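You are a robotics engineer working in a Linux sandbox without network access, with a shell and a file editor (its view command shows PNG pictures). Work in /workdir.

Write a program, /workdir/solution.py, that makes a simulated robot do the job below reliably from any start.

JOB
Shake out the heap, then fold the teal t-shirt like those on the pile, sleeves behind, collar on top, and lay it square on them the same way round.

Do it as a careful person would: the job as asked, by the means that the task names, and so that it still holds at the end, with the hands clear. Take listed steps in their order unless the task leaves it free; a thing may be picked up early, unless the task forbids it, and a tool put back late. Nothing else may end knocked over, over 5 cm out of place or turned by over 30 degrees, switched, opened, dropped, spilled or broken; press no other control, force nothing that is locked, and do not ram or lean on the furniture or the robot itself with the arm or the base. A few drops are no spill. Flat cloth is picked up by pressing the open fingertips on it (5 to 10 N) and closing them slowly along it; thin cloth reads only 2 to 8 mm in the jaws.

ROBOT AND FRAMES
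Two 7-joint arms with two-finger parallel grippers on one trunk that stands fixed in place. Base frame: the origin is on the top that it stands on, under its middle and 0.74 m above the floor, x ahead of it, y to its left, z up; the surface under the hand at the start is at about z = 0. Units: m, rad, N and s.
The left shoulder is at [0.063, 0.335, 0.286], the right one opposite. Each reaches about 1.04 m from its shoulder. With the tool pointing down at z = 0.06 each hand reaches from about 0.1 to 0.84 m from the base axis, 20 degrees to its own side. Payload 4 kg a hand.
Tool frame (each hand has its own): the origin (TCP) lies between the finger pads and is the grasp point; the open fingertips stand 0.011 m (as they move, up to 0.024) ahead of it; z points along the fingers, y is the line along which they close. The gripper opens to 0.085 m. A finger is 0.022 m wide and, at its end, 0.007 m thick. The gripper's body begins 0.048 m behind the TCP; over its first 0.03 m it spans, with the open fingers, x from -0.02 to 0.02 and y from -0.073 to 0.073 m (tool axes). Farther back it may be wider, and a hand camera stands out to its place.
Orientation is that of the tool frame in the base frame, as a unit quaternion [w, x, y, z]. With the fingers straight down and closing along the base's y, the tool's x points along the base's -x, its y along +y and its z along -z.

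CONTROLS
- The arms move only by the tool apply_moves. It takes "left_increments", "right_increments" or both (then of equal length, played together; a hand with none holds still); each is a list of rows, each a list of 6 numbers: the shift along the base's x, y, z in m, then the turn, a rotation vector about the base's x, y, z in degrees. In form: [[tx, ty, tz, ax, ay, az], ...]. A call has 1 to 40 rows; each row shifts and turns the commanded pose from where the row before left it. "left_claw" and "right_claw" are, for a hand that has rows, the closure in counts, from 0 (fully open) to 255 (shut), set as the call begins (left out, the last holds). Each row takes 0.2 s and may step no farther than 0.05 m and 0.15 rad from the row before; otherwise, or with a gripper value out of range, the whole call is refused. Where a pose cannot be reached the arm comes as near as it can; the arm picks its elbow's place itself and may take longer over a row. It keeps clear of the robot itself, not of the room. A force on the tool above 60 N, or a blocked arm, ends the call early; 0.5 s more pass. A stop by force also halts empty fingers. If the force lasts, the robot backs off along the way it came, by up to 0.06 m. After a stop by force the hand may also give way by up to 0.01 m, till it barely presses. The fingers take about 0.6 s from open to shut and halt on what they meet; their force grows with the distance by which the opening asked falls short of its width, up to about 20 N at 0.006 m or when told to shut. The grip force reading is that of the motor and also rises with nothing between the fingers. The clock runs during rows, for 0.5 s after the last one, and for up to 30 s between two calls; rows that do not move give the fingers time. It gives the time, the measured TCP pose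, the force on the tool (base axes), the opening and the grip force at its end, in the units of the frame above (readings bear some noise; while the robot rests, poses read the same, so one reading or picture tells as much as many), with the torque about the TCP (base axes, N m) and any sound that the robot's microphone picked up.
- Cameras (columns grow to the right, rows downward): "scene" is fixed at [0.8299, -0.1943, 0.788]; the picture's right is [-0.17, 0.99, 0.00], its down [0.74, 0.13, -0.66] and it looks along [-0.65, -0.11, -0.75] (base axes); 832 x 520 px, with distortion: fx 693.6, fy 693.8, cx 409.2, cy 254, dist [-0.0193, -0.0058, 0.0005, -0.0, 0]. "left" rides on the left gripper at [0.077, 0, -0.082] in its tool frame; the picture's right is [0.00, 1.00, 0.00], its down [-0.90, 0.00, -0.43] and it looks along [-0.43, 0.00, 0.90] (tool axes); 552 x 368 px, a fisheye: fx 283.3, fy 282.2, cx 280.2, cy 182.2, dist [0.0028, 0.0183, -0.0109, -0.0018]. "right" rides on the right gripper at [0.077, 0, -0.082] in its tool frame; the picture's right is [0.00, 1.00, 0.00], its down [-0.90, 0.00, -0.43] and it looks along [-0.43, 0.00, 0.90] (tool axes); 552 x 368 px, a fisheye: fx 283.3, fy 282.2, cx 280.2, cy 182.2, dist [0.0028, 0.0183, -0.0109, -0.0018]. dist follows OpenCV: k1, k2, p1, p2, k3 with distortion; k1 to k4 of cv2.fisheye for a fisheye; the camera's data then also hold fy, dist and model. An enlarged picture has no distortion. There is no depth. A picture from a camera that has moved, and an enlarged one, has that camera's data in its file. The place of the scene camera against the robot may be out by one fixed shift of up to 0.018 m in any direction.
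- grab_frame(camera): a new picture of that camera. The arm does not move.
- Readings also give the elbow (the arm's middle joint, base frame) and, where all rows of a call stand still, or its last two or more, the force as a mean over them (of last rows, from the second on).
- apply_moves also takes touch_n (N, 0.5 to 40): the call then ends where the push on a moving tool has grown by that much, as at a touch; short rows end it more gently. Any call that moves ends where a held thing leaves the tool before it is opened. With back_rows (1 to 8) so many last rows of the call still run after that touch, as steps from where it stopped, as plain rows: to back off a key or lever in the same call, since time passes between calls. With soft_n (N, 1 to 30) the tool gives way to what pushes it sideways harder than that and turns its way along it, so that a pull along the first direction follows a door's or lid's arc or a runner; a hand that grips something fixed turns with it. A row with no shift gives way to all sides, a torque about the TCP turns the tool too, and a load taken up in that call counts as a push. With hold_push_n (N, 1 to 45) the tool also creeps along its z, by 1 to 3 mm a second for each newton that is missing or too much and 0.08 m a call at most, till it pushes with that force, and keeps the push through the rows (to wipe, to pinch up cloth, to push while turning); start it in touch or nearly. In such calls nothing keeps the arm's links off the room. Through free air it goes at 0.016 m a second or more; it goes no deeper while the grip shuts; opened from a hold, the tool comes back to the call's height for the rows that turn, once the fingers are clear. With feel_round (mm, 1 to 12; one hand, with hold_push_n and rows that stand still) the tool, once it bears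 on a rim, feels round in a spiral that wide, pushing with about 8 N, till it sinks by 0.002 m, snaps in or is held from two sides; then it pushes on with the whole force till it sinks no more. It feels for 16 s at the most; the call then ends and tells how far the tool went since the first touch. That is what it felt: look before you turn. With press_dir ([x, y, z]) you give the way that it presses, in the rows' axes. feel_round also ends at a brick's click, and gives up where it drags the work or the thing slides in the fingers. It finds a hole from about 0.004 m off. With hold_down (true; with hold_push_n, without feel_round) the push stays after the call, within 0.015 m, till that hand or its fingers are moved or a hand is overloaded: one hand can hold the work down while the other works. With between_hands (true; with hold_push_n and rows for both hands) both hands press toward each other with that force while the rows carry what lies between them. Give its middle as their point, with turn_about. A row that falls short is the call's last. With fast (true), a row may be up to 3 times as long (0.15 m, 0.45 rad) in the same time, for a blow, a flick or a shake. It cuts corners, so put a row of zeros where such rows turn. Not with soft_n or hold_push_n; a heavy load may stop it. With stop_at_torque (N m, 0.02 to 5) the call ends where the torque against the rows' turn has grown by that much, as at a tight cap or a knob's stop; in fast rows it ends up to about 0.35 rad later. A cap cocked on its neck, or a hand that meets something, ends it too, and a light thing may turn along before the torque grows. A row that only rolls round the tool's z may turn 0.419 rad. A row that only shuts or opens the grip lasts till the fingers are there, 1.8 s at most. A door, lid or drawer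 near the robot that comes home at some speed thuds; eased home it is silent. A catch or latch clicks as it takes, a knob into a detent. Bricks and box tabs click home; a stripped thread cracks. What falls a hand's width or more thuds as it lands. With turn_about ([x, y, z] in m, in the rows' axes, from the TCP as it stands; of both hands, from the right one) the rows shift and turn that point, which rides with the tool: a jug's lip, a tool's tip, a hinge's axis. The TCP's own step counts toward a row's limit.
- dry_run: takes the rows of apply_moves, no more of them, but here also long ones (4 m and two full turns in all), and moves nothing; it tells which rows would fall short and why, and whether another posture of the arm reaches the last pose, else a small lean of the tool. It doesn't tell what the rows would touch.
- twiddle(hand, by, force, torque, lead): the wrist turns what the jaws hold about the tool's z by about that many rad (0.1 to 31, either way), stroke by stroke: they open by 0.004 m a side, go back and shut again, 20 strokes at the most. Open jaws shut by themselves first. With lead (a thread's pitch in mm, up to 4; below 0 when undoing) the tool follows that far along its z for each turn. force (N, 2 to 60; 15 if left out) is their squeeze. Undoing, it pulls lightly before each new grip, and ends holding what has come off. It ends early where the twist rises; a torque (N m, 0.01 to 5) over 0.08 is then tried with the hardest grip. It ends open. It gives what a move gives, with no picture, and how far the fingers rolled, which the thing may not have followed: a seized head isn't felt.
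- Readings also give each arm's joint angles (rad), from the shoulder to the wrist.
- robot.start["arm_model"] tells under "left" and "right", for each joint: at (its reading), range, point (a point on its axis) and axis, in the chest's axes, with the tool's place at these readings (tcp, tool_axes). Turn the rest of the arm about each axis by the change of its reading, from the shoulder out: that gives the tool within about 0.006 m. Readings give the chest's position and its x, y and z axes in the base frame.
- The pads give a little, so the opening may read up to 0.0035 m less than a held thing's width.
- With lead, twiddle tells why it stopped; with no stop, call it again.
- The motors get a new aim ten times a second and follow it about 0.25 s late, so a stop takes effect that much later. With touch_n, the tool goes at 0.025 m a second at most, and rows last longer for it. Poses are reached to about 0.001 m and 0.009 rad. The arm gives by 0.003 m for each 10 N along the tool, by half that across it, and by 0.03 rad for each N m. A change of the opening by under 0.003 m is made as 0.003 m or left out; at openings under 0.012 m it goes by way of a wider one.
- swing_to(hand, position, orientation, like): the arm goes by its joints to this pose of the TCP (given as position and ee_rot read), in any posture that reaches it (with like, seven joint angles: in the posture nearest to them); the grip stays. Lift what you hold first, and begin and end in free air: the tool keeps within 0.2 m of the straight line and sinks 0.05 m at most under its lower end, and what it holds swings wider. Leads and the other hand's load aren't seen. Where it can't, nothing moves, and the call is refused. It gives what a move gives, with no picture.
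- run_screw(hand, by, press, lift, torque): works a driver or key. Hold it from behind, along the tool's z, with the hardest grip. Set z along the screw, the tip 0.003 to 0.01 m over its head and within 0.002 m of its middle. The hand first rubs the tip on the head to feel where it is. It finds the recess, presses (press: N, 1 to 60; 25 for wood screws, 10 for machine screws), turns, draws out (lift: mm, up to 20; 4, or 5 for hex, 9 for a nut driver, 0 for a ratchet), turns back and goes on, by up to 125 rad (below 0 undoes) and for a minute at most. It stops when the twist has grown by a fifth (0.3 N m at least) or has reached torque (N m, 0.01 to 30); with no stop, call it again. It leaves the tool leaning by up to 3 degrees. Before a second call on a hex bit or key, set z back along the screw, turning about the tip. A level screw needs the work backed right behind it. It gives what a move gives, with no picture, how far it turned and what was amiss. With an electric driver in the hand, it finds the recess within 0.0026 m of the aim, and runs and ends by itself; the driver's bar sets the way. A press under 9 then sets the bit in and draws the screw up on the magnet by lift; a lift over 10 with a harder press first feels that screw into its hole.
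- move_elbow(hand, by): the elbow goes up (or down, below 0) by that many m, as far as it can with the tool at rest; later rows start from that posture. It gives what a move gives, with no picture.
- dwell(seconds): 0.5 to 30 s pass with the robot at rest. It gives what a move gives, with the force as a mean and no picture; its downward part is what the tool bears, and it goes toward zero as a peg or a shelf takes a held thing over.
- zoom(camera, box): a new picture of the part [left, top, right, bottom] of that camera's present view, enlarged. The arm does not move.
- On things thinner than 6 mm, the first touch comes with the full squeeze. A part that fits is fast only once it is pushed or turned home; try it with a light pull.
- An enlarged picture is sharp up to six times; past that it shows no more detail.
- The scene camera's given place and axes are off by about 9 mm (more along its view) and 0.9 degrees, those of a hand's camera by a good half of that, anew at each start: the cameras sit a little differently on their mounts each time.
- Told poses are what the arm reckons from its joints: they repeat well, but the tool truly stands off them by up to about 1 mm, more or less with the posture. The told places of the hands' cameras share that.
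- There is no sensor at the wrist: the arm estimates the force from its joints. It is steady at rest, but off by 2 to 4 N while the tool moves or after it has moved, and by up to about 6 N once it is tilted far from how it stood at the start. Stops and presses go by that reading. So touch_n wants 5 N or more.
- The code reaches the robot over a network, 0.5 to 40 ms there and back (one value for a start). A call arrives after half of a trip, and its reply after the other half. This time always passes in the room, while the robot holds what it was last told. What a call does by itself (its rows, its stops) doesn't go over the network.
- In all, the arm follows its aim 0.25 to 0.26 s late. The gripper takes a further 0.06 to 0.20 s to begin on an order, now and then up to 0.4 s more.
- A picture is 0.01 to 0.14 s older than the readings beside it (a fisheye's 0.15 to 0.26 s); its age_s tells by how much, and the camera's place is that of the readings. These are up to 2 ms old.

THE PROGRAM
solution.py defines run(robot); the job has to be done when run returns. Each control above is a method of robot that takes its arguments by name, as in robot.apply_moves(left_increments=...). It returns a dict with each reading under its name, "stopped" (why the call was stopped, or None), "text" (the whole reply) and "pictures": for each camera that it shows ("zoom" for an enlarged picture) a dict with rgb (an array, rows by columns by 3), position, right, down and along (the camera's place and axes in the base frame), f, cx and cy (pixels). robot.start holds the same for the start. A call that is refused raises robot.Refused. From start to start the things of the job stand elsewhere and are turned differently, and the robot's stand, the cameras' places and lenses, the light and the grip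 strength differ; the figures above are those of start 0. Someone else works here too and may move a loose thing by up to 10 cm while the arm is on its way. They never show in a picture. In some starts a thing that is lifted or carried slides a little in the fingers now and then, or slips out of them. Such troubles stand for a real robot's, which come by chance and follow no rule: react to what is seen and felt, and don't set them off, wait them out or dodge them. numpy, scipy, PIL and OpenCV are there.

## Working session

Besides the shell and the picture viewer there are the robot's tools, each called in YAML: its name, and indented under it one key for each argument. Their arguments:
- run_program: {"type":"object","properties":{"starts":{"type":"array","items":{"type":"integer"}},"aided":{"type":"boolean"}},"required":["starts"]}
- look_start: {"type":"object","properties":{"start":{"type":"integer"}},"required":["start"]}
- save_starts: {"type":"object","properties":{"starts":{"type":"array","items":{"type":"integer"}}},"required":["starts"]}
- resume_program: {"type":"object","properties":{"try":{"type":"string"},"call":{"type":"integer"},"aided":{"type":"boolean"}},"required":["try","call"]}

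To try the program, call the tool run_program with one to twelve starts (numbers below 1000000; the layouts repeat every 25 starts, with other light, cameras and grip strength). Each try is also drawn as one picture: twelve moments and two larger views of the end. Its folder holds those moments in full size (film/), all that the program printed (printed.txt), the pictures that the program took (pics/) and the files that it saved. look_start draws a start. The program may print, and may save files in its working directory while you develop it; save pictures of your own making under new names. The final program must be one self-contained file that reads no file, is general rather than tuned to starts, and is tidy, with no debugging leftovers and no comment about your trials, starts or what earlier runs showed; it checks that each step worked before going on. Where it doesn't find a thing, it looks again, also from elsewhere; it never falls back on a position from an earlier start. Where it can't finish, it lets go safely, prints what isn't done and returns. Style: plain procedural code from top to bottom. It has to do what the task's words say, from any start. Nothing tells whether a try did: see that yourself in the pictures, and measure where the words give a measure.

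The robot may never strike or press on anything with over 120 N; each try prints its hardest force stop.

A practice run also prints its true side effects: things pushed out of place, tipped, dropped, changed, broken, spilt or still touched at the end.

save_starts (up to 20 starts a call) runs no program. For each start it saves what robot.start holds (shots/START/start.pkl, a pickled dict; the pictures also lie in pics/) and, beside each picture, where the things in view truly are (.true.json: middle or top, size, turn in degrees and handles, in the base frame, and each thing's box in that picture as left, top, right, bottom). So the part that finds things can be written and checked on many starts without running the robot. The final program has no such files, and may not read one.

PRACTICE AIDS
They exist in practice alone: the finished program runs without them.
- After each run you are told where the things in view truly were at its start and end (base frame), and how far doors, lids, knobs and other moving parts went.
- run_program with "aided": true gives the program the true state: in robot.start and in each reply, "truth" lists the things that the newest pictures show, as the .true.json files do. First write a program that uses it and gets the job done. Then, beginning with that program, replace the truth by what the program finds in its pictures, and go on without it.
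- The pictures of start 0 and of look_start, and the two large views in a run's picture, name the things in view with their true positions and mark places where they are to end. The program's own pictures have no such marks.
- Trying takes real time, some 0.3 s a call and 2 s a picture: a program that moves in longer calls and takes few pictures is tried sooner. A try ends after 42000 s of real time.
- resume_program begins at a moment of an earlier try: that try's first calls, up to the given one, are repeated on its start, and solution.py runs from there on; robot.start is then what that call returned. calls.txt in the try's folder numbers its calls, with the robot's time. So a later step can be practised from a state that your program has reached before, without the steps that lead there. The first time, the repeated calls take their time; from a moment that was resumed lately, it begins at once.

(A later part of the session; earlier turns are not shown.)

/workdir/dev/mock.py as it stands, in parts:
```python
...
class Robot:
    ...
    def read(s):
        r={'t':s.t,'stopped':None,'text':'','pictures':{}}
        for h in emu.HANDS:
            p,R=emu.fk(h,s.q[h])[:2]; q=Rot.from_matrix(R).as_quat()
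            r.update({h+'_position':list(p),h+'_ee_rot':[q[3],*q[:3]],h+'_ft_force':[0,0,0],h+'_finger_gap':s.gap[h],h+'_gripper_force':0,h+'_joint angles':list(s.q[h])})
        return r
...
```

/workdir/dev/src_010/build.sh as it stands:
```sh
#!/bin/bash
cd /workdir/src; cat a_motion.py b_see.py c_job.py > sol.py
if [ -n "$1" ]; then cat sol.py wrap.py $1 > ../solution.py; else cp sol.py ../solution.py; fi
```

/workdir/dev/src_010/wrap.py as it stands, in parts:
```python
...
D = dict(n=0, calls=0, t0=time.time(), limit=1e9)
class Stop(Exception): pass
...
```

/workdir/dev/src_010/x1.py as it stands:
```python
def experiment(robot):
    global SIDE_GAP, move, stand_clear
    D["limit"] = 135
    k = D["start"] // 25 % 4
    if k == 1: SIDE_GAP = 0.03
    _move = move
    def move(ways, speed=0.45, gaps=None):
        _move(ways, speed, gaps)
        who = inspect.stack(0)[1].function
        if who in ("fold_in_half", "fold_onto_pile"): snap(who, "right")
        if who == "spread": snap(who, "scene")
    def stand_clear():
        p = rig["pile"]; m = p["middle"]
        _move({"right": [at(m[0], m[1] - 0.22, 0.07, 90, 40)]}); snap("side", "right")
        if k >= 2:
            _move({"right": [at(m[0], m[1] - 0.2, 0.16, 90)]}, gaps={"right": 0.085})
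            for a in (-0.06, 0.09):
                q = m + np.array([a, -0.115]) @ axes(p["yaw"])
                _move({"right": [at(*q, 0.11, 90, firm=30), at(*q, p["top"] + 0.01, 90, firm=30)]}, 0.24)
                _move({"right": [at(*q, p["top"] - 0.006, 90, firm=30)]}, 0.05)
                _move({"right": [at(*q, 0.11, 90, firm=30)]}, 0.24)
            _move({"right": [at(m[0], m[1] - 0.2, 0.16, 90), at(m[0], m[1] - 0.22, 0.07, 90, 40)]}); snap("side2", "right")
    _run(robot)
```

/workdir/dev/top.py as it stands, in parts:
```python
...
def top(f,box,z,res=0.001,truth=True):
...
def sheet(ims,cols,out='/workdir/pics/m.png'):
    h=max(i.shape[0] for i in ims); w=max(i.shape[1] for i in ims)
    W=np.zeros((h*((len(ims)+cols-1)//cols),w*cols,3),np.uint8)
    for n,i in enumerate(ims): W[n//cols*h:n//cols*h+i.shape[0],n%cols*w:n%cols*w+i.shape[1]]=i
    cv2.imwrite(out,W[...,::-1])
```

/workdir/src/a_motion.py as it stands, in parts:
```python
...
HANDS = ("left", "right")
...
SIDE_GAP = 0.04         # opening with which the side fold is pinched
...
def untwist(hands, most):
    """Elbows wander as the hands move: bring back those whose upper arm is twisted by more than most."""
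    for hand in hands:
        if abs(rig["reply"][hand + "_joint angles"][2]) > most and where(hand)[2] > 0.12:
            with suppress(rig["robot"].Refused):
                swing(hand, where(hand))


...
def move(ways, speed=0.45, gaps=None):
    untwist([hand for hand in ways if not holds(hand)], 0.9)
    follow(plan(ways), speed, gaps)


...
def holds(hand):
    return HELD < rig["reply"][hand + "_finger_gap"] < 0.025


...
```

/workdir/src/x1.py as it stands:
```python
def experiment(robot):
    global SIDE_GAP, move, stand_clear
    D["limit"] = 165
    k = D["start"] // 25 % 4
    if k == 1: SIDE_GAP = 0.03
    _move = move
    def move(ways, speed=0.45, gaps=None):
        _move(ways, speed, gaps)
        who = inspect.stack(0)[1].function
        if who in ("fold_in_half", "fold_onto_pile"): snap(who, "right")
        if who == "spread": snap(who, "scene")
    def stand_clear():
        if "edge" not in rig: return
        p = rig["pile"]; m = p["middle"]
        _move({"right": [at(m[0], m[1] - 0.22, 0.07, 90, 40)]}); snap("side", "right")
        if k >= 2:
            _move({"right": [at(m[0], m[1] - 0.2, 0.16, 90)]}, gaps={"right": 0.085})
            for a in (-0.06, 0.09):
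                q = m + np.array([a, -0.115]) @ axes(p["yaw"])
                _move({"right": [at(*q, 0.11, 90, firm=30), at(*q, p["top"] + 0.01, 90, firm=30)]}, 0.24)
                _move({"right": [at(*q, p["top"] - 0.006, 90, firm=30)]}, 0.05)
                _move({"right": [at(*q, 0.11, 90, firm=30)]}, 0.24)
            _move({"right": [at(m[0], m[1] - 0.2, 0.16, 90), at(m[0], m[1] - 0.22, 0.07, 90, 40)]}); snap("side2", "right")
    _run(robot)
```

```bash
cd /workdir/src; python3 - <<'EOF'
s=open('a_motion.py').read()
s=s.replace('''    untwist([hand for hand in ways if not holds(hand)], 0.9)
''','''    if not all(holds(hand) for hand in HANDS):
        untwist(HANDS, 0.9)
''')
open('a_motion.py','w').write(s)
s=open('x1.py').read()
s=s.replace('D["limit"] = 165','D["limit"] = 215').replace('''        if "edge" not in rig: return
''','''        if "edge" not in rig or any(map(holds, HANDS)): return
''').replace("    global SIDE_GAP, move, stand_clear\n",'''    global SIDE_GAP, move, stand_clear, shake, lies_square
    _shake, _sq = shake, lies_square
    def lies_square(): _sq(); return True
    def shake(hand):
        D["shakes"] = D.get("shakes", 0) + 1
        if D["shakes"] > 1: raise Stop()
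        _shake(hand)
''')
open('x1.py','w').write(s)
EOF
./build.sh x1.py; cd ../dev; (python3 fuzz.py shake 0 12 > /tmp/f1 &  python3 fuzz.py shake 12 24 > /tmp/f2; wait); cat /tmp/f1 /tmp/f2 | sed -e 's/array//g' -e 's/  */ /g'; python3 m6.py 50 2>&1 | grep -E "<<<|shirt|rror"
```

```text
 58 t=118.4 rows  5 gap 0.017 over 0.00 back 0.00 [0.44 0.44 0.32] [0.35 0.13 0.44] [ 0.3  0.4  0.4  1.7 -0.2  1.4  0.4] [ 0.8  0.9 -0.8  1.1  0.6  1.9 -1.5] <<<<
The shirt lies folded on the pile.
```

run_program:
  starts: [107,112,135,141,165,171]
  aided: true

```text
start 107: the program ran to its end; ended at 153 s after 91 calls; force stops 0; side effects: none; picture: runs/014_start107/film.png
truly, at the start (base frame, m): teal t-shirt middle [0.36, -0.294, 0.041], its own corners (two of the hem, then the upper outer ends) [[0.347, -0.199, 0.009], [0.382, -0.302, 0.001], [0.253, -0.208, 0.008], [0.424, -0.218, 0.001]], the middle of its top edge [0.325, -0.4, 0.004], 12% lying open; folded teal t-shirt middle [0.364, 0.131, 0.029], turned 92.0 degrees; folded teal t-shirt middle [0.347, 0.126, 0.009], turned 89.0 degrees
truly, at the end (base frame, m): teal t-shirt middle [0.426, 0.114, 0.056], its own corners (two of the hem, then the upper outer ends) [[0.442, 0.169, 0.041], [0.447, 0.025, 0.059], [0.344, 0.078, 0.052], [0.332, 0.165, 0.04]], the middle of its top edge [0.212, 0.104, 0.041], 29% lying open; folded teal t-shirt middle [0.347, 0.126, 0.009], turned 89.0 degrees; folded teal t-shirt middle [0.364, 0.131, 0.029], turned 92.0 degrees
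The shirt lies folded on the pile.

start 112: the program ran to its end; ended at 151 s after 90 calls; force stops 0; side effects: none; picture: runs/014_start112/film.png
truly, at the start (base frame, m): teal t-shirt middle [0.36, -0.294, 0.041], its own corners (two of the hem, then the upper outer ends) [[0.347, -0.199, 0.009], [0.382, -0.302, 0.001], [0.253, -0.208, 0.008], [0.424, -0.218, 0.001]], the middle of its top edge [0.325, -0.4, 0.004], 12% lying open; folded teal t-shirt middle [0.358, 0.091, 0.029], turned 96.0 degrees; folded teal t-shirt middle [0.344, 0.08, 0.009], turned 93.0 degrees
truly, at the end (base frame, m): teal t-shirt middle [0.409, 0.092, 0.058], its own corners (two of the hem, then the upper outer ends) [[0.467, 0.142, 0.043], [0.562, 0.075, 0.021], [0.331, 0.038, 0.064], [0.321, 0.116, 0.04]], the middle of its top edge [0.205, 0.06, 0.041], 28% lying open; folded teal t-shirt middle [0.344, 0.08, 0.009], turned 93.0 degrees; folded teal t-shirt middle [0.358, 0.091, 0.029], turned 96.0 degrees
The shirt lies folded on the pile.

start 135: the program ran to its end; ended at 167 s after 94 calls; force stops 0; side effects: none; picture: runs/014_start135/film.png
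truly, at the start (base frame, m): teal t-shirt middle [0.36, -0.294, 0.041], its own corners (two of the hem, then the upper outer ends) [[0.347, -0.199, 0.009], [0.382, -0.302, 0.001], [0.253, -0.208, 0.008], [0.424, -0.218, 0.001]], the middle of its top edge [0.325, -0.4, 0.004], 12% lying open; folded teal t-shirt middle [0.37, 0.115, 0.029], turned 91.0 degrees; folded teal t-shirt middle [0.353, 0.109, 0.009], turned 89.0 degrees
truly, at the end (base frame, m): teal t-shirt middle [0.438, 0.112, 0.053], its own corners (two of the hem, then the upper outer ends) [[0.573, 0.172, 0.013], [0.566, 0.071, -0.056], [0.354, 0.05, 0.059], [0.359, 0.092, 0.041]], the middle of its top edge [0.215, 0.075, 0.041], 26% lying open; folded teal t-shirt middle [0.353, 0.109, 0.009], turned 89.0 degrees; folded teal t-shirt middle [0.37, 0.115, 0.029], turned 91.0 degrees
The shirt lies folded on the pile.

start 141: the program ran to its end; ended at 150 s after 90 calls; force stops 0; side effects: none; picture: runs/014_start141/film.png
truly, at the start (base frame, m): teal t-shirt middle [0.36, -0.294, 0.041], its own corners (two of the hem, then the upper outer ends) [[0.347, -0.199, 0.009], [0.382, -0.302, 0.001], [0.253, -0.208, 0.008], [0.424, -0.218, 0.001]], the middle of its top edge [0.325, -0.4, 0.004], 12% lying open; folded teal t-shirt middle [0.364, 0.066, 0.029], turned 90.0 degrees; folded teal t-shirt middle [0.347, 0.063, 0.009], turned 88.0 degrees
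truly, at the end (base frame, m): teal t-shirt middle [0.417, 0.059, 0.056], its own corners (two of the hem, then the upper outer ends) [[0.478, 0.113, 0.045], [0.544, -0.001, 0.016], [0.33, 0.006, 0.069], [0.319, 0.082, 0.04]], the middle of its top edge [0.221, 0.036, 0.044], 27% lying open; folded teal t-shirt middle [0.347, 0.063, 0.009], turned 88.0 degrees; folded teal t-shirt middle [0.364, 0.067, 0.029], turned 90.0 degrees
The shirt lies folded on the pile.

start 165: the program ran to its end; ended at 162 s after 101 calls; force stops 0; side effects: none; picture: runs/014_start165/film.png
truly, at the start (base frame, m): teal t-shirt middle [0.36, -0.294, 0.041], its own corners (two of the hem, then the upper outer ends) [[0.347, -0.199, 0.009], [0.382, -0.302, 0.001], [0.253, -0.208, 0.008], [0.424, -0.218, 0.001]], the middle of its top edge [0.325, -0.4, 0.004], 12% lying open; folded teal t-shirt middle [0.361, 0.132, 0.029], turned 90.0 degrees; folded teal t-shirt middle [0.344, 0.129, 0.009], turned 87.0 degrees
truly, at the end (base frame, m): teal t-shirt middle [0.419, 0.12, 0.056], its own corners (two of the hem, then the upper outer ends) [[0.431, 0.207, 0.043], [0.581, 0.07, -0.009], [0.339, 0.068, 0.058], [0.322, 0.143, 0.04]], the middle of its top edge [0.198, 0.121, 0.041], 29% lying open; folded teal t-shirt middle [0.361, 0.132, 0.029], turned 90.0 degrees; folded teal t-shirt middle [0.344, 0.129, 0.009], turned 87.0 degrees
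The shirt lies folded on the pile.

start 171: the program ran to its end; ended at 165 s after 93 calls; force stops 0; side effects: staff tee is still touched; picture: runs/014_start171/film.png
truly, at the start (base frame, m): teal t-shirt middle [0.36, -0.294, 0.041], its own corners (two of the hem, then the upper outer ends) [[0.347, -0.199, 0.009], [0.382, -0.302, 0.001], [0.253, -0.208, 0.008], [0.424, -0.218, 0.001]], the middle of its top edge [0.325, -0.4, 0.004], 12% lying open; folded teal t-shirt middle [0.368, 0.144, 0.029], turned 93.0 degrees; folded teal t-shirt middle [0.352, 0.137, 0.009], turned 90.0 degrees
truly, at the end (base frame, m): teal t-shirt middle [0.381, -0.437, 0.011], its own corners (two of the hem, then the upper outer ends) [[0.277, -0.61, 0.002], [0.35, -0.524, 0.005], [0.357, -0.104, 0.017], [0.352, -0.596, 0.022]], the middle of its top edge [0.226, -0.381, 0.01], 47% lying open; folded teal t-shirt middle [0.352, 0.137, 0.009], turned 90.0 degrees; folded teal t-shirt middle [0.368, 0.144, 0.029], turned 93.0 degrees
dev time limit
```

```bash
cd /workdir; cat > dev/rev.py <<'EOF'
import sys,glob; sys.path.insert(0,'/workdir/dev')
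from top import *
rows=[]
for d in sorted(sum([glob.glob('/workdir/runs/'+a+'*') for a in sys.argv[1:]],[])):
    fs=sorted(glob.glob(d+'/p*_next_step.pkl'))
    ims=[top(f,(0.08,0.62,-0.82,-0.02),0.004,0.002) for f in (fs[:1]+fs[1:][-2:])]
    ims+=[np.zeros((270,400,3),np.uint8)]*(3-len(ims))
    f=sorted(glob.glob(d+'/p*lies_square.pkl'))
    ims.append(top(f[-1],(0.08,0.62,-0.13,0.35),0.046,0.002) if f else np.zeros((270,240,3),np.uint8))
    rows.append(np.hstack([i[:270] for i in ims]))
sheet(rows,1)
EOF
python3 dev/rev.py 014; for d in runs/014*; do echo $d; grep -h -E "shoulders|half_fold|PRINT|!!|square" $d/log.txt | grep -v "^\[" | cut -c1-200; done
```

```text
runs/014_start107
   !! new keys {"right joints allow a turn about the tool's z of": [2.094, -4.363], "left joints allow a turn about the tool's z of": [2.967, -3.491]}
   !! new keys {"right joints allow a turn about the tool's z of": [2.094, -5.061]}
   !! new keys {"right joints allow a turn about the tool's z of": [3.84, -4.363]}
   !! new keys {"right joints allow a turn about the tool's z of": [4.887, -1.571]}
   !! new keys {"right joints allow a turn about the tool's z of": [3.142, -3.316], "left joints allow a turn about the tool's z of": [4.014, -3.316]}
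   !! new keys {"right joints allow a turn about the tool's z of": [3.142, -3.316], "left joints allow a turn about the tool's z of": [4.014, -3.316]}
   !! new keys {"right joints allow a turn about the tool's z of": [3.491, -3.665], "left joints allow a turn about the tool's z of": [4.014, -2.618]}
   !! new keys {"left joints allow a turn about the tool's z of": [4.189, -2.967]}
   !! new keys {"left joints allow a turn about the tool's z of": [4.189, -3.142]}
   !! new keys {"left joints allow a turn about the tool's z of": [4.189, -3.142]}
   !! new keys {"left joints allow a turn about the tool's z of": [4.189, -3.142]}
   !! new keys {"left joints allow a turn about the tool's z of": [4.189, -3.142]}
   !! new keys {"right joints allow a turn about the tool's z of": [3.316, -3.665], "left joints allow a turn about the tool's z of": [3.142, -3.142]}
   !! new keys {"left joints allow a turn about the tool's z of": [3.142, -3.142]}
   !! new keys {"left joints allow a turn about the tool's z of": [3.316, -3.316]}
   !! new keys {"right joints allow a turn about the tool's z of": [3.142, -4.014], "left joints allow a turn about the tool's z of": [2.967, -2.967]}
   !! new keys {"right joints allow a turn about the tool's z of": [2.443, -6.283]}
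   !! new keys {"right joints allow a turn about the tool's z of": [2.269, -6.109]}
   !! new keys {"right joints allow a turn about the tool's z of": [2.269, -6.109]}
   !! new keys {"right joints allow a turn about the tool's z of": [2.269, -6.109]}
   !! new keys {"right joints allow a turn about the tool's z of": [2.269, -6.109]}
   !! new keys {"right joints allow a turn about the tool's z of": [2.269, -4.014], "left joints allow a turn about the tool's z of": [2.094, -4.014]}
   !! new keys {"right joints allow a turn about the tool's z of": [4.189, -4.014], "left joints allow a turn about the tool's z of": [4.014, -1.92]}
   !! new keys {"right joints allow a turn about the tool's z of": [4.189, -4.014], "left joints allow a turn about the tool's z of": [4.014, -1.92]}
   !! new keys {"right joints allow a turn about the tool's z of": [4.363, -4.189], "left joints allow a turn about the tool's z of": [4.014, -3.316]}
   !! new keys {"right joints allow a turn about the tool's z of": [3.142, -3.491], "left joints allow a turn about the tool's z of": [2.793, -4.189]}
  -> find_half_fold None
  -> find_shoulders {'left': [0.2344, -0.1433, -20.6732], 'right': [0.5019, -0.4414, -77.4947]}
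   !! new keys {"right joints allow a turn about the tool's z of": [2.793, -5.236], "left joints allow a turn about the tool's z of": [4.712, -2.269]}
   !! new keys {"right joints allow a turn about the tool's z of": [2.967, -5.061], "left joints allow a turn about the tool's z of": [4.712, -2.967]}
   !! new keys {"right joints allow a turn about the tool's z of": [2.967, -5.236], "left joints allow a turn about the tool's z of": [4.712, -2.967]}
   !! new keys {"right joints allow a turn about the tool's z of": [2.967, -5.236], "left joints allow a turn about the tool's z of": [4.712, -2.967]}
   !! new keys {"right joints allow a turn about the tool's z of": [2.967, -5.236], "left joints allow a turn about the tool's z of": [4.712, -2.967]}
   !! new keys {"right joints allow a turn about the tool's z of": [2.269, -3.84], "left joints allow a turn about the tool's z of": [2.618, -3.491]}
   !! new keys {"right joints allow a turn about the tool's z of": [2.269, -3.84], "left joints allow a turn about the tool's z of": [2.618, -3.491]}
   !! new keys {"right joints allow a turn about the tool's z of": [2.269, -4.363], "left joints allow a turn about the tool's z of": [2.269, -4.014]}
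   !! new keys {"right joints allow a turn about the tool's z of": [3.665, -4.887], "left joints allow a turn about the tool's z of": [3.491, -4.189]}
   !! new keys {"right joints allow a turn about the tool's z of": [3.665, -4.887], "left joints allow a turn about the tool's z of": [3.491, -4.189]}
   !! new keys {"right joints allow a turn about the tool's z of": [4.014, -5.061], "left joints allow a turn about the tool's z of": [3.316, -4.014]}
   !! new keys {"right joints allow a turn about the tool's z of": [3.316, -2.967], "left joints allow a turn about the tool's z of": [2.967, -4.189]}
  -> find_half_fold {'fold': [0.5242, -0.3938], 'yaw': -0.4049, 'length': 0.3609, 'skew': -0.065}
   !! new keys {"right joints allow a turn about the tool's z of": [1.92, -4.363], "left joints allow a turn about the tool's z of": [2.793, -3.491]}
   !! new keys {"right joints allow a turn about the tool's z of": [2.618, -3.491], "left joints allow a turn about the tool's z of": [4.014, -2.269]}
   !! new keys {"right joints allow a turn about the tool's z of": [4.014, -4.887], "left joints allow a turn about the tool's z of": [4.014, -2.269]}
   !! new keys {"right joints allow a turn about the tool's z of": [4.014, -4.887], "left joints allow a turn about the tool's z of": [4.014, -2.269]}
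   !! new keys {"right joints allow a turn about the tool's z of": [4.014, -4.887], "left joints allow a turn about the tool's z of": [4.014, -2.269]}
   !! new keys {"right joints allow a turn about the tool's z of": [4.014, -4.887], "left joints allow a turn about the tool's z of": [4.014, -2.269]}
   !! new keys {"right joints allow a turn about the tool's z of": [1.745, -0.349], "left joints allow a turn about the tool's z of": [3.316, -2.443]}
   !! new keys {"right joints allow a turn about the tool's z of": [1.745, -0.349], "left joints allow a turn about the tool's z of": [3.316, -2.443]}
   !! new keys {"right joints allow a turn about the tool's z of": [2.094, -5.061], "left joints allow a turn about the tool's z of": [3.84, -2.793]}
   !! new keys {"right joints allow a turn about the tool's z of": [2.269, -4.712], "left joints allow a turn about the tool's z of": [4.189, -2.269]}
   !! new keys {"right joints allow a turn about the tool's z of": [2.269, -4.712], "left joints allow a turn about the tool's z of": [4.189, -2.269]}
   !! new keys {"right joints allow a turn about the tool's z of": [2.269, -4.712], "left joints allow a turn about the tool's z of": [4.189, -2.094]}
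   !! new keys {"right joints allow a turn about the tool's z of": [1.92, -4.363], "left joints allow a turn about the tool's z of": [2.793, -3.84]}
   p020_right_lies_square call 89 ([[0.442, 0.169, 0.041], [0.447, 0.025, 0.059], [0.344, 0.078, 0.052], [0.332, 0.165, 0.04]], [0.212, 0.104, 0.041], 0.29, 0.101)
  -> lies_square False
   !! new keys {"right joints allow a turn about the tool's z of": [5.585, -3.142]}
PRINT The shirt lies folded on the pile.
runs/014_start112
   !! new keys {"right joints allow a turn about the tool's z of": [2.094, -4.363], "left joints allow a turn about the tool's z of": [2.967, -3.491]}
   !! new keys {"right joints allow a turn about the tool's z of": [2.269, -5.236]}
   !! new keys {"right joints allow a turn about the tool's z of": [4.363, -1.745]}
   !! new keys {"right joints allow a turn about the tool's z of": [5.061, -1.571]}
   !! new keys {"right joints allow a turn about the tool's z of": [4.014, -3.316], "left joints allow a turn about the tool's z of": [4.014, -3.316]}
   !! new keys {"right joints allow a turn about the tool's z of": [4.014, -3.142], "left joints allow a turn about the tool's z of": [4.014, -3.316]}
   !! new keys {"right joints allow a turn about the tool's z of": [3.491, -3.665], "left joints allow a turn about the tool's z of": [3.84, -2.793]}
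   !! new keys {"left joints allow a turn about the tool's z of": [4.014, -3.142]}
   !! new keys {"left joints allow a turn about the tool's z of": [4.014, -3.316]}
   !! new keys {"left joints allow a turn about the tool's z of": [4.014, -3.316]}
   !! new keys {"left joints allow a turn about the tool's z of": [4.014, -3.316]}
   !! new keys {"left joints allow a turn about the tool's z of": [4.014, -3.316]}
   !! new keys {"right joints allow a turn about the tool's z of": [3.316, -3.665], "left joints allow a turn about the tool's z of": [3.142, -3.142]}
   !! new keys {"left joints allow a turn about the tool's z of": [3.142, -3.142]}
   !! new keys {"left joints allow a turn about the tool's z of": [3.316, -3.316]}
   !! new keys {"right joints allow a turn about the tool's z of": [3.142, -4.014], "left joints allow a turn about the tool's z of": [2.967, -2.967]}
   !! new keys {"right joints allow a turn about the tool's z of": [2.618, -6.109]}
   !! new keys {"right joints allow a turn about the tool's z of": [2.443, -5.934]}
   !! new keys {"right joints allow a turn about the tool's z of": [2.443, -5.934]}
   !! new keys {"right joints allow a turn about the tool's z of": [2.443, -5.934]}
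   !! new keys {"right joints allow a turn about the tool's z of": [2.443, -5.934]}
   !! new keys {"right joints allow a turn about the tool's z of": [2.269, -4.014], "left joints allow a turn about the tool's z of": [2.094, -4.014]}
   !! new keys {"right joints allow a turn about the tool's z of": [4.189, -4.014], "left joints allow a turn about the tool's z of": [4.014, -2.269]}
   !! new keys {"right joints allow a turn about the tool's z of": [4.189, -4.014], "left joints allow a turn about the tool's z of": [4.014, -2.269]}
   !! new keys {"right joints allow a turn about the tool's z of": [4.363, -4.189], "left joints allow a turn about the tool's z of": [4.014, -3.665]}
   !! new keys {"right joints allow a turn about the tool's z of": [3.142, -3.491], "left joints allow a turn about the tool's z of": [2.793, -4.189]}
  -> find_half_fold None
  -> find_shoulders {'left': [0.235, -0.1402, -20.6583], 'right': [0.5118, -0.4352, -75.9664]}
   !! new keys {"right joints allow a turn about the tool's z of": [2.793, -5.061], "left joints allow a turn about the tool's z of": [4.712, -2.618]}
   !! new keys {"right joints allow a turn about the tool's z of": [2.967, -5.061], "left joints allow a turn about the tool's z of": [4.712, -2.967]}
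   !! new keys {"right joints allow a turn about the tool's z of": [2.967, -5.061], "left joints allow a turn about the tool's z of": [4.712, -2.967]}
   !! new keys {"right joints allow a turn about the tool's z of": [2.967, -5.061], "left joints allow a turn about the tool's z of": [4.712, -2.967]}
   !! new keys {"right joints allow a turn about the tool's z of": [2.967, -5.061], "left joints allow a turn about the tool's z of": [4.712, -2.967]}
   !! new keys {"right joints allow a turn about the tool's z of": [2.269, -3.84], "left joints allow a turn about the tool's z of": [2.618, -3.491]}
   !! new keys {"right joints allow a turn about the tool's z of": [2.269, -3.84], "left joints allow a turn about the tool's z of": [2.618, -3.491]}
   !! new keys {"right joints allow a turn about the tool's z of": [2.269, -4.363], "left joints allow a turn about the tool's z of": [2.269, -4.014]}
   !! new keys {"right joints allow a turn about the tool's z of": [3.665, -4.887], "left joints allow a turn about the tool's z of": [3.491, -4.189]}
   !! new keys {"right joints allow a turn about the tool's z of": [3.665, -4.887], "left joints allow a turn about the tool's z of": [3.491, -4.189]}
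   !! new keys {"right joints allow a turn about the tool's z of": [3.84, -5.061], "left joints allow a turn about the tool's z of": [3.316, -4.014]}
   !! new keys {"right joints allow a turn about the tool's z of": [3.316, -2.967], "left joints allow a turn about the tool's z of": [2.967, -4.189]}
  -> find_half_fold {'fold': [0.5259, -0.4003], 'yaw': -0.9145, 'length': 0.3614, 'skew': -0.0553}
   !! new keys {"right joints allow a turn about the tool's z of": [1.92, -4.538], "left joints allow a turn about the tool's z of": [2.793, -4.014]}
   !! new keys {"right joints allow a turn about the tool's z of": [2.618, -3.491], "left joints allow a turn about the tool's z of": [4.014, -2.269]}
   !! new keys {"right joints allow a turn about the tool's z of": [4.014, -4.887], "left joints allow a turn about the tool's z of": [4.014, -2.269]}
   !! new keys {"right joints allow a turn about the tool's z of": [4.014, -4.887], "left joints allow a turn about the tool's z of": [4.014, -2.269]}
   !! new keys {"right joints allow a turn about the tool's z of": [4.014, -4.887], "left joints allow a turn about the tool's z of": [4.014, -2.269]}
   !! new keys {"right joints allow a turn about the tool's z of": [4.014, -4.887], "left joints allow a turn about the tool's z of": [4.014, -2.269]}
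   !! new keys {"right joints allow a turn about the tool's z of": [1.92, -1.396], "left joints allow a turn about the tool's z of": [3.491, -2.793]}
   !! new keys {"right joints allow a turn about the tool's z of": [1.92, -1.396], "left joints allow a turn about the tool's z of": [3.491, -2.793]}
   !! new keys {"right joints allow a turn about the tool's z of": [2.269, -4.887], "left joints allow a turn about the tool's z of": [4.014, -2.618]}
   !! new keys {"right joints allow a turn about the tool's z of": [2.618, -4.887], "left joints allow a turn about the tool's z of": [4.363, -1.92]}
   !! new keys {"right joints allow a turn about the tool's z of": [2.618, -4.887], "left joints allow a turn about the tool's z of": [4.363, -1.92]}
   !! new keys {"right joints allow a turn about the tool's z of": [2.443, -4.712], "left joints allow a turn about the tool's z of": [4.363, -1.92]}
   !! new keys {"right joints allow a turn about the tool's z of": [1.92, -4.538], "left joints allow a turn about the tool's z of": [2.793, -4.014]}
   p020_right_lies_square call 88 ([[0.467, 0.142, 0.043], [0.562, 0.075, 0.021], [0.331, 0.038, 0.064], [0.321, 0.116, 0.04]], [0.205, 0.06, 0.041], 0.28, 0.111)
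  -> lies_square False
   !! new keys {"right joints allow a turn about the tool's z of": [5.585, -2.967]}
PRINT The shirt lies folded on the pile.
runs/014_start135
   !! new keys {"left joints allow a turn about the tool's z of": [2.967, -3.491], "right joints allow a turn about the tool's z of": [2.094, -4.363]}
   !! new keys {"right joints allow a turn about the tool's z of": [2.269, -5.061]}
   !! new keys {"right joints allow a turn about the tool's z of": [4.189, -4.189]}
   !! new keys {"right joints allow a turn about the tool's z of": [4.887, -1.571]}
   !! new keys {"left joints allow a turn about the tool's z of": [4.014, -3.316], "right joints allow a turn about the tool's z of": [4.014, -3.142]}
< truncated lines 126-243 >
... the tool's z of": [4.887, -1.571]}
   !! new keys {"left joints allow a turn about the tool's z of": [4.014, -3.316], "right joints allow a turn about the tool's z of": [4.014, -3.316]}
   !! new keys {"left joints allow a turn about the tool's z of": [4.014, -3.316], "right joints allow a turn about the tool's z of": [4.014, -3.316]}
   !! new keys {"left joints allow a turn about the tool's z of": [3.84, -2.793], "right joints allow a turn about the tool's z of": [3.491, -3.665]}
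   !! new keys {"left joints allow a turn about the tool's z of": [4.014, -3.142]}
   !! new keys {"left joints allow a turn about the tool's z of": [4.014, -3.316]}
   !! new keys {"left joints allow a turn about the tool's z of": [4.014, -3.316]}
   !! new keys {"left joints allow a turn about the tool's z of": [4.014, -3.316]}
   !! new keys {"left joints allow a turn about the tool's z of": [4.014, -3.316]}
   !! new keys {"left joints allow a turn about the tool's z of": [3.142, -3.142], "right joints allow a turn about the tool's z of": [3.316, -3.665]}
   !! new keys {"left joints allow a turn about the tool's z of": [3.142, -3.142]}
   !! new keys {"left joints allow a turn about the tool's z of": [3.316, -3.316]}
   !! new keys {"left joints allow a turn about the tool's z of": [2.967, -2.967], "right joints allow a turn about the tool's z of": [3.142, -4.014]}
   !! new keys {"right joints allow a turn about the tool's z of": [2.269, -6.283]}
   !! new keys {"right joints allow a turn about the tool's z of": [2.094, -6.283]}
   !! new keys {"right joints allow a turn about the tool's z of": [2.094, -6.283]}
   !! new keys {"right joints allow a turn about the tool's z of": [2.094, -6.283]}
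   !! new keys {"right joints allow a turn about the tool's z of": [2.094, -6.283]}
   !! new keys {"left joints allow a turn about the tool's z of": [2.094, -4.014], "right joints allow a turn about the tool's z of": [2.269, -4.014]}
   !! new keys {"left joints allow a turn about the tool's z of": [4.014, -1.92], "right joints allow a turn about the tool's z of": [4.189, -4.014]}
   !! new keys {"left joints allow a turn about the tool's z of": [4.014, -1.92], "right joints allow a turn about the tool's z of": [4.189, -4.014]}
   !! new keys {"left joints allow a turn about the tool's z of": [4.014, -3.316], "right joints allow a turn about the tool's z of": [4.363, -4.189]}
   !! new keys {"left joints allow a turn about the tool's z of": [2.793, -4.189], "right joints allow a turn about the tool's z of": [3.142, -3.491]}
  -> find_half_fold None
  -> find_shoulders {'left': [0.2258, -0.1455, -17.651], 'right': [0.4925, -0.4446, -76.7656]}
   !! new keys {"left joints allow a turn about the tool's z of": [4.887, -2.094], "right joints allow a turn about the tool's z of": [2.793, -5.236]}
   !! new keys {"left joints allow a turn about the tool's z of": [4.887, -2.793], "right joints allow a turn about the tool's z of": [2.967, -5.061]}
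   !! new keys {"left joints allow a turn about the tool's z of": [4.887, -2.793], "right joints allow a turn about the tool's z of": [2.967, -5.236]}
   !! new keys {"left joints allow a turn about the tool's z of": [4.887, -2.793], "right joints allow a turn about the tool's z of": [2.967, -5.236]}
   !! new keys {"left joints allow a turn about the tool's z of": [4.887, -2.793], "right joints allow a turn about the tool's z of": [2.967, -5.236]}
   !! new keys {"left joints allow a turn about the tool's z of": [2.618, -3.491], "right joints allow a turn about the tool's z of": [2.269, -3.84]}
   !! new keys {"left joints allow a turn about the tool's z of": [2.618, -3.491], "right joints allow a turn about the tool's z of": [2.269, -3.84]}
   !! new keys {"left joints allow a turn about the tool's z of": [2.269, -4.014], "right joints allow a turn about the tool's z of": [2.269, -4.538]}
   !! new keys {"left joints allow a turn about the tool's z of": [3.491, -4.189], "right joints allow a turn about the tool's z of": [3.665, -4.887]}
   !! new keys {"left joints allow a turn about the tool's z of": [3.491, -4.189], "right joints allow a turn about the tool's z of": [3.665, -4.887]}
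   !! new keys {"left joints allow a turn about the tool's z of": [3.316, -4.014], "right joints allow a turn about the tool's z of": [3.84, -3.84]}
   !! new keys {"left joints allow a turn about the tool's z of": [2.967, -4.189], "right joints allow a turn about the tool's z of": [3.142, -2.967]}
  -> find_half_fold {'fold': [0.5302, -0.395], 'yaw': -0.6473, 'length': 0.3633, 'skew': -0.0642}
   !! new keys {"left joints allow a turn about the tool's z of": [2.793, -3.491], "right joints allow a turn about the tool's z of": [1.92, -4.363]}
   !! new keys {"left joints allow a turn about the tool's z of": [4.014, -2.269], "right joints allow a turn about the tool's z of": [2.618, -5.236]}
   !! new keys {"left joints allow a turn about the tool's z of": [4.014, -2.269], "right joints allow a turn about the tool's z of": [4.014, -4.887]}
   !! new keys {"left joints allow a turn about the tool's z of": [4.014, -2.269], "right joints allow a turn about the tool's z of": [4.014, -4.887]}
   !! new keys {"left joints allow a turn about the tool's z of": [4.014, -2.269], "right joints allow a turn about the tool's z of": [4.014, -4.887]}
   !! new keys {"left joints allow a turn about the tool's z of": [4.014, -2.269], "right joints allow a turn about the tool's z of": [4.014, -4.887]}
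   !! new keys {"left joints allow a turn about the tool's z of": [3.316, -2.269], "right joints allow a turn about the tool's z of": [1.745, -0.349]}
   !! new keys {"left joints allow a turn about the tool's z of": [3.316, -2.094], "right joints allow a turn about the tool's z of": [1.745, -0.349]}
   !! new keys {"left joints allow a turn about the tool's z of": [3.84, -2.793], "right joints allow a turn about the tool's z of": [2.094, -5.061]}
   !! new keys {"left joints allow a turn about the tool's z of": [4.189, -2.094], "right joints allow a turn about the tool's z of": [2.269, -4.712]}
   !! new keys {"left joints allow a turn about the tool's z of": [4.189, -2.094], "right joints allow a turn about the tool's z of": [2.269, -4.712]}
   !! new keys {"left joints allow a turn about the tool's z of": [4.189, -2.094], "right joints allow a turn about the tool's z of": [2.269, -4.887]}
   !! new keys {"left joints allow a turn about the tool's z of": [2.793, -3.84], "right joints allow a turn about the tool's z of": [1.92, -4.363]}
   p020_right_lies_square call 89 ([[0.431, 0.207, 0.043], [0.581, 0.069, -0.008], [0.339, 0.067, 0.058], [0.322, 0.143, 0.04]], [0.198, 0.12, 0.041], 0.28, 0.118)
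  -> lies_square False
   !! new keys {"right joints allow a turn about the tool's z of": [5.585, -3.142]}
   !! new keys {"right joints allow a turn about the tool's z of": [4.538, -3.316]}
   !! new keys {"right joints allow a turn about the tool's z of": [4.712, -3.491]}
   !! new keys {"right joints allow a turn about the tool's z of": [4.712, -3.491]}
   !! new keys {"right joints allow a turn about the tool's z of": [4.712, -3.491]}
   !! new keys {"right joints allow a turn about the tool's z of": [4.712, -2.967]}
   !! new keys {"right joints allow a turn about the tool's z of": [4.712, -2.967]}
   !! new keys {"right joints allow a turn about the tool's z of": [4.712, -2.967]}
   !! new keys {"right joints allow a turn about the tool's z of": [5.411, -3.142]}
PRINT The shirt lies folded on the pile.
runs/014_start171
   !! new keys {"right joints allow a turn about the tool's z of": [2.094, -4.363], "left joints allow a turn about the tool's z of": [2.967, -3.491]}
   !! new keys {"right joints allow a turn about the tool's z of": [2.094, -5.061]}
   !! new keys {"right joints allow a turn about the tool's z of": [3.84, -4.363]}
   !! new keys {"right joints allow a turn about the tool's z of": [4.887, -1.571]}
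   !! new keys {"right joints allow a turn about the tool's z of": [3.142, -3.316], "left joints allow a turn about the tool's z of": [4.014, -3.316]}
   !! new keys {"right joints allow a turn about the tool's z of": [3.142, -3.316], "left joints allow a turn about the tool's z of": [4.014, -3.316]}
   !! new keys {"right joints allow a turn about the tool's z of": [3.491, -3.665], "left joints allow a turn about the tool's z of": [3.84, -2.793]}
   !! new keys {"left joints allow a turn about the tool's z of": [4.014, -3.142]}
   !! new keys {"left joints allow a turn about the tool's z of": [4.014, -3.316]}
   !! new keys {"left joints allow a turn about the tool's z of": [4.014, -3.316]}
   !! new keys {"left joints allow a turn about the tool's z of": [4.014, -3.316]}
   !! new keys {"left joints allow a turn about the tool's z of": [4.014, -3.316]}
   !! new keys {"right joints allow a turn about the tool's z of": [3.316, -3.665], "left joints allow a turn about the tool's z of": [3.142, -3.142]}
   !! new keys {"left joints allow a turn about the tool's z of": [3.142, -3.142]}
   !! new keys {"left joints allow a turn about the tool's z of": [3.316, -3.316]}
   !! new keys {"right joints allow a turn about the tool's z of": [3.142, -4.014], "left joints allow a turn about the tool's z of": [2.967, -2.967]}
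   !! new keys {"right joints allow a turn about the tool's z of": [2.443, -5.934]}
   !! new keys {"right joints allow a turn about the tool's z of": [2.443, -5.934]}
   !! new keys {"right joints allow a turn about the tool's z of": [2.443, -5.934]}
   !! new keys {"right joints allow a turn about the tool's z of": [2.443, -5.934]}
   !! new keys {"right joints allow a turn about the tool's z of": [2.443, -5.934]}
   !! new keys {"right joints allow a turn about the tool's z of": [2.269, -4.014], "left joints allow a turn about the tool's z of": [2.094, -4.014]}
   !! new keys {"right joints allow a turn about the tool's z of": [4.363, -4.014], "left joints allow a turn about the tool's z of": [4.014, -1.92]}
   !! new keys {"right joints allow a turn about the tool's z of": [4.363, -4.014], "left joints allow a turn about the tool's z of": [4.014, -1.92]}
   !! new keys {"right joints allow a turn about the tool's z of": [4.363, -4.189], "left joints allow a turn about the tool's z of": [4.014, -3.316]}
   !! new keys {"right joints allow a turn about the tool's z of": [3.142, -3.491], "left joints allow a turn about the tool's z of": [2.793, -4.189]}
  -> find_half_fold None
  -> find_shoulders {'left': [0.2312, -0.1396, -18.9877], 'right': [0.4991, -0.4388, -76.0904]}
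   !! new keys {"right joints allow a turn about the tool's z of": [2.793, -5.061], "left joints allow a turn about the tool's z of": [4.712, -2.269]}
   !! new keys {"right joints allow a turn about the tool's z of": [2.967, -5.061], "left joints allow a turn about the tool's z of": [4.887, -2.793]}
   !! new keys {"right joints allow a turn about the tool's z of": [2.967, -5.061], "left joints allow a turn about the tool's z of": [4.887, -2.967]}
   !! new keys {"right joints allow a turn about the tool's z of": [2.967, -5.061], "left joints allow a turn about the tool's z of": [4.887, -2.967]}
   !! new keys {"right joints allow a turn about the tool's z of": [2.967, -5.061], "left joints allow a turn about the tool's z of": [4.887, -2.967]}
   !! new keys {"right joints allow a turn about the tool's z of": [2.269, -3.84], "left joints allow a turn about the tool's z of": [2.618, -3.491]}
   !! new keys {"right joints allow a turn about the tool's z of": [2.269, -3.84], "left joints allow a turn about the tool's z of": [2.618, -3.491]}
   !! new keys {"right joints allow a turn about the tool's z of": [2.269, -4.363], "left joints allow a turn about the tool's z of": [2.269, -4.014]}
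   !! new keys {"right joints allow a turn about the tool's z of": [3.665, -4.887], "left joints allow a turn about the tool's z of": [3.491, -4.189]}
   !! new keys {"right joints allow a turn about the tool's z of": [3.665, -4.887], "left joints allow a turn about the tool's z of": [3.491, -4.189]}
   !! new keys {"right joints allow a turn about the tool's z of": [4.014, -5.061], "left joints allow a turn about the tool's z of": [3.316, -4.014]}
   !! new keys {"right joints allow a turn about the tool's z of": [3.316, -2.967], "left joints allow a turn about the tool's z of": [2.967, -4.189]}
  -> find_half_fold {'fold': [0.5259, -0.4166], 'yaw': -2.3948, 'length': 0.3624, 'skew': -0.0903}
  -> find_shoulders None
   !! new keys {"right joints allow a turn about the tool's z of": [4.014, -5.236], "left joints allow a turn about the tool's z of": [3.316, -4.014]}
   !! new keys {"right joints allow a turn about the tool's z of": [3.665, -5.061], "left joints allow a turn about the tool's z of": [3.491, -4.189]}
   !! new keys {"right joints allow a turn about the tool's z of": [3.665, -5.061], "left joints allow a turn about the tool's z of": [3.491, -4.189]}
   !! new keys {"right joints allow a turn about the tool's z of": [3.665, -5.061], "left joints allow a turn about the tool's z of": [3.491, -4.189]}
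   !! new keys {"right joints allow a turn about the tool's z of": [3.665, -5.061], "left joints allow a turn about the tool's z of": [3.491, -4.189]}
   !! new keys {"right joints allow a turn about the tool's z of": [2.443, -3.665], "left joints allow a turn about the tool's z of": [2.618, -3.491]}
   !! new keys {"right joints allow a turn about the tool's z of": [2.443, -3.665], "left joints allow a turn about the tool's z of": [2.618, -3.491]}
   !! new keys {"right joints allow a turn about the tool's z of": [1.92, -4.712], "left joints allow a turn about the tool's z of": [2.269, -4.014]}
   !! new keys {"right joints allow a turn about the tool's z of": [3.665, -5.061], "left joints allow a turn about the tool's z of": [3.491, -4.189]}
   !! new keys {"right joints allow a turn about the tool's z of": [3.665, -5.061], "left joints allow a turn about the tool's z of": [3.491, -4.189]}
   !! new keys {"right joints allow a turn about the tool's z of": [2.443, -5.061], "left joints allow a turn about the tool's z of": [3.316, -4.014]}
   !! new keys {"right joints allow a turn about the tool's z of": [3.142, -3.491], "left joints allow a turn about the tool's z of": [2.967, -4.189]}
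  -> find_half_fold None
  -> find_shoulders None
   !! new keys {"right joints allow a turn about the tool's z of": [3.316, -3.665], "left joints allow a turn about the tool's z of": [2.618, -4.538]}
   !! new keys {"left joints allow a turn about the tool's z of": [2.793, -4.712]}
   !! new keys {"left joints allow a turn about the tool's z of": [2.793, -4.712]}
   !! new keys {"left joints allow a turn about the tool's z of": [2.967, -4.712]}
   !! new keys {"left joints allow a turn about the tool's z of": [2.793, -4.712]}
   !! new keys {"left joints allow a turn about the tool's z of": [2.793, -4.712]}
PRINT dev time limit
```

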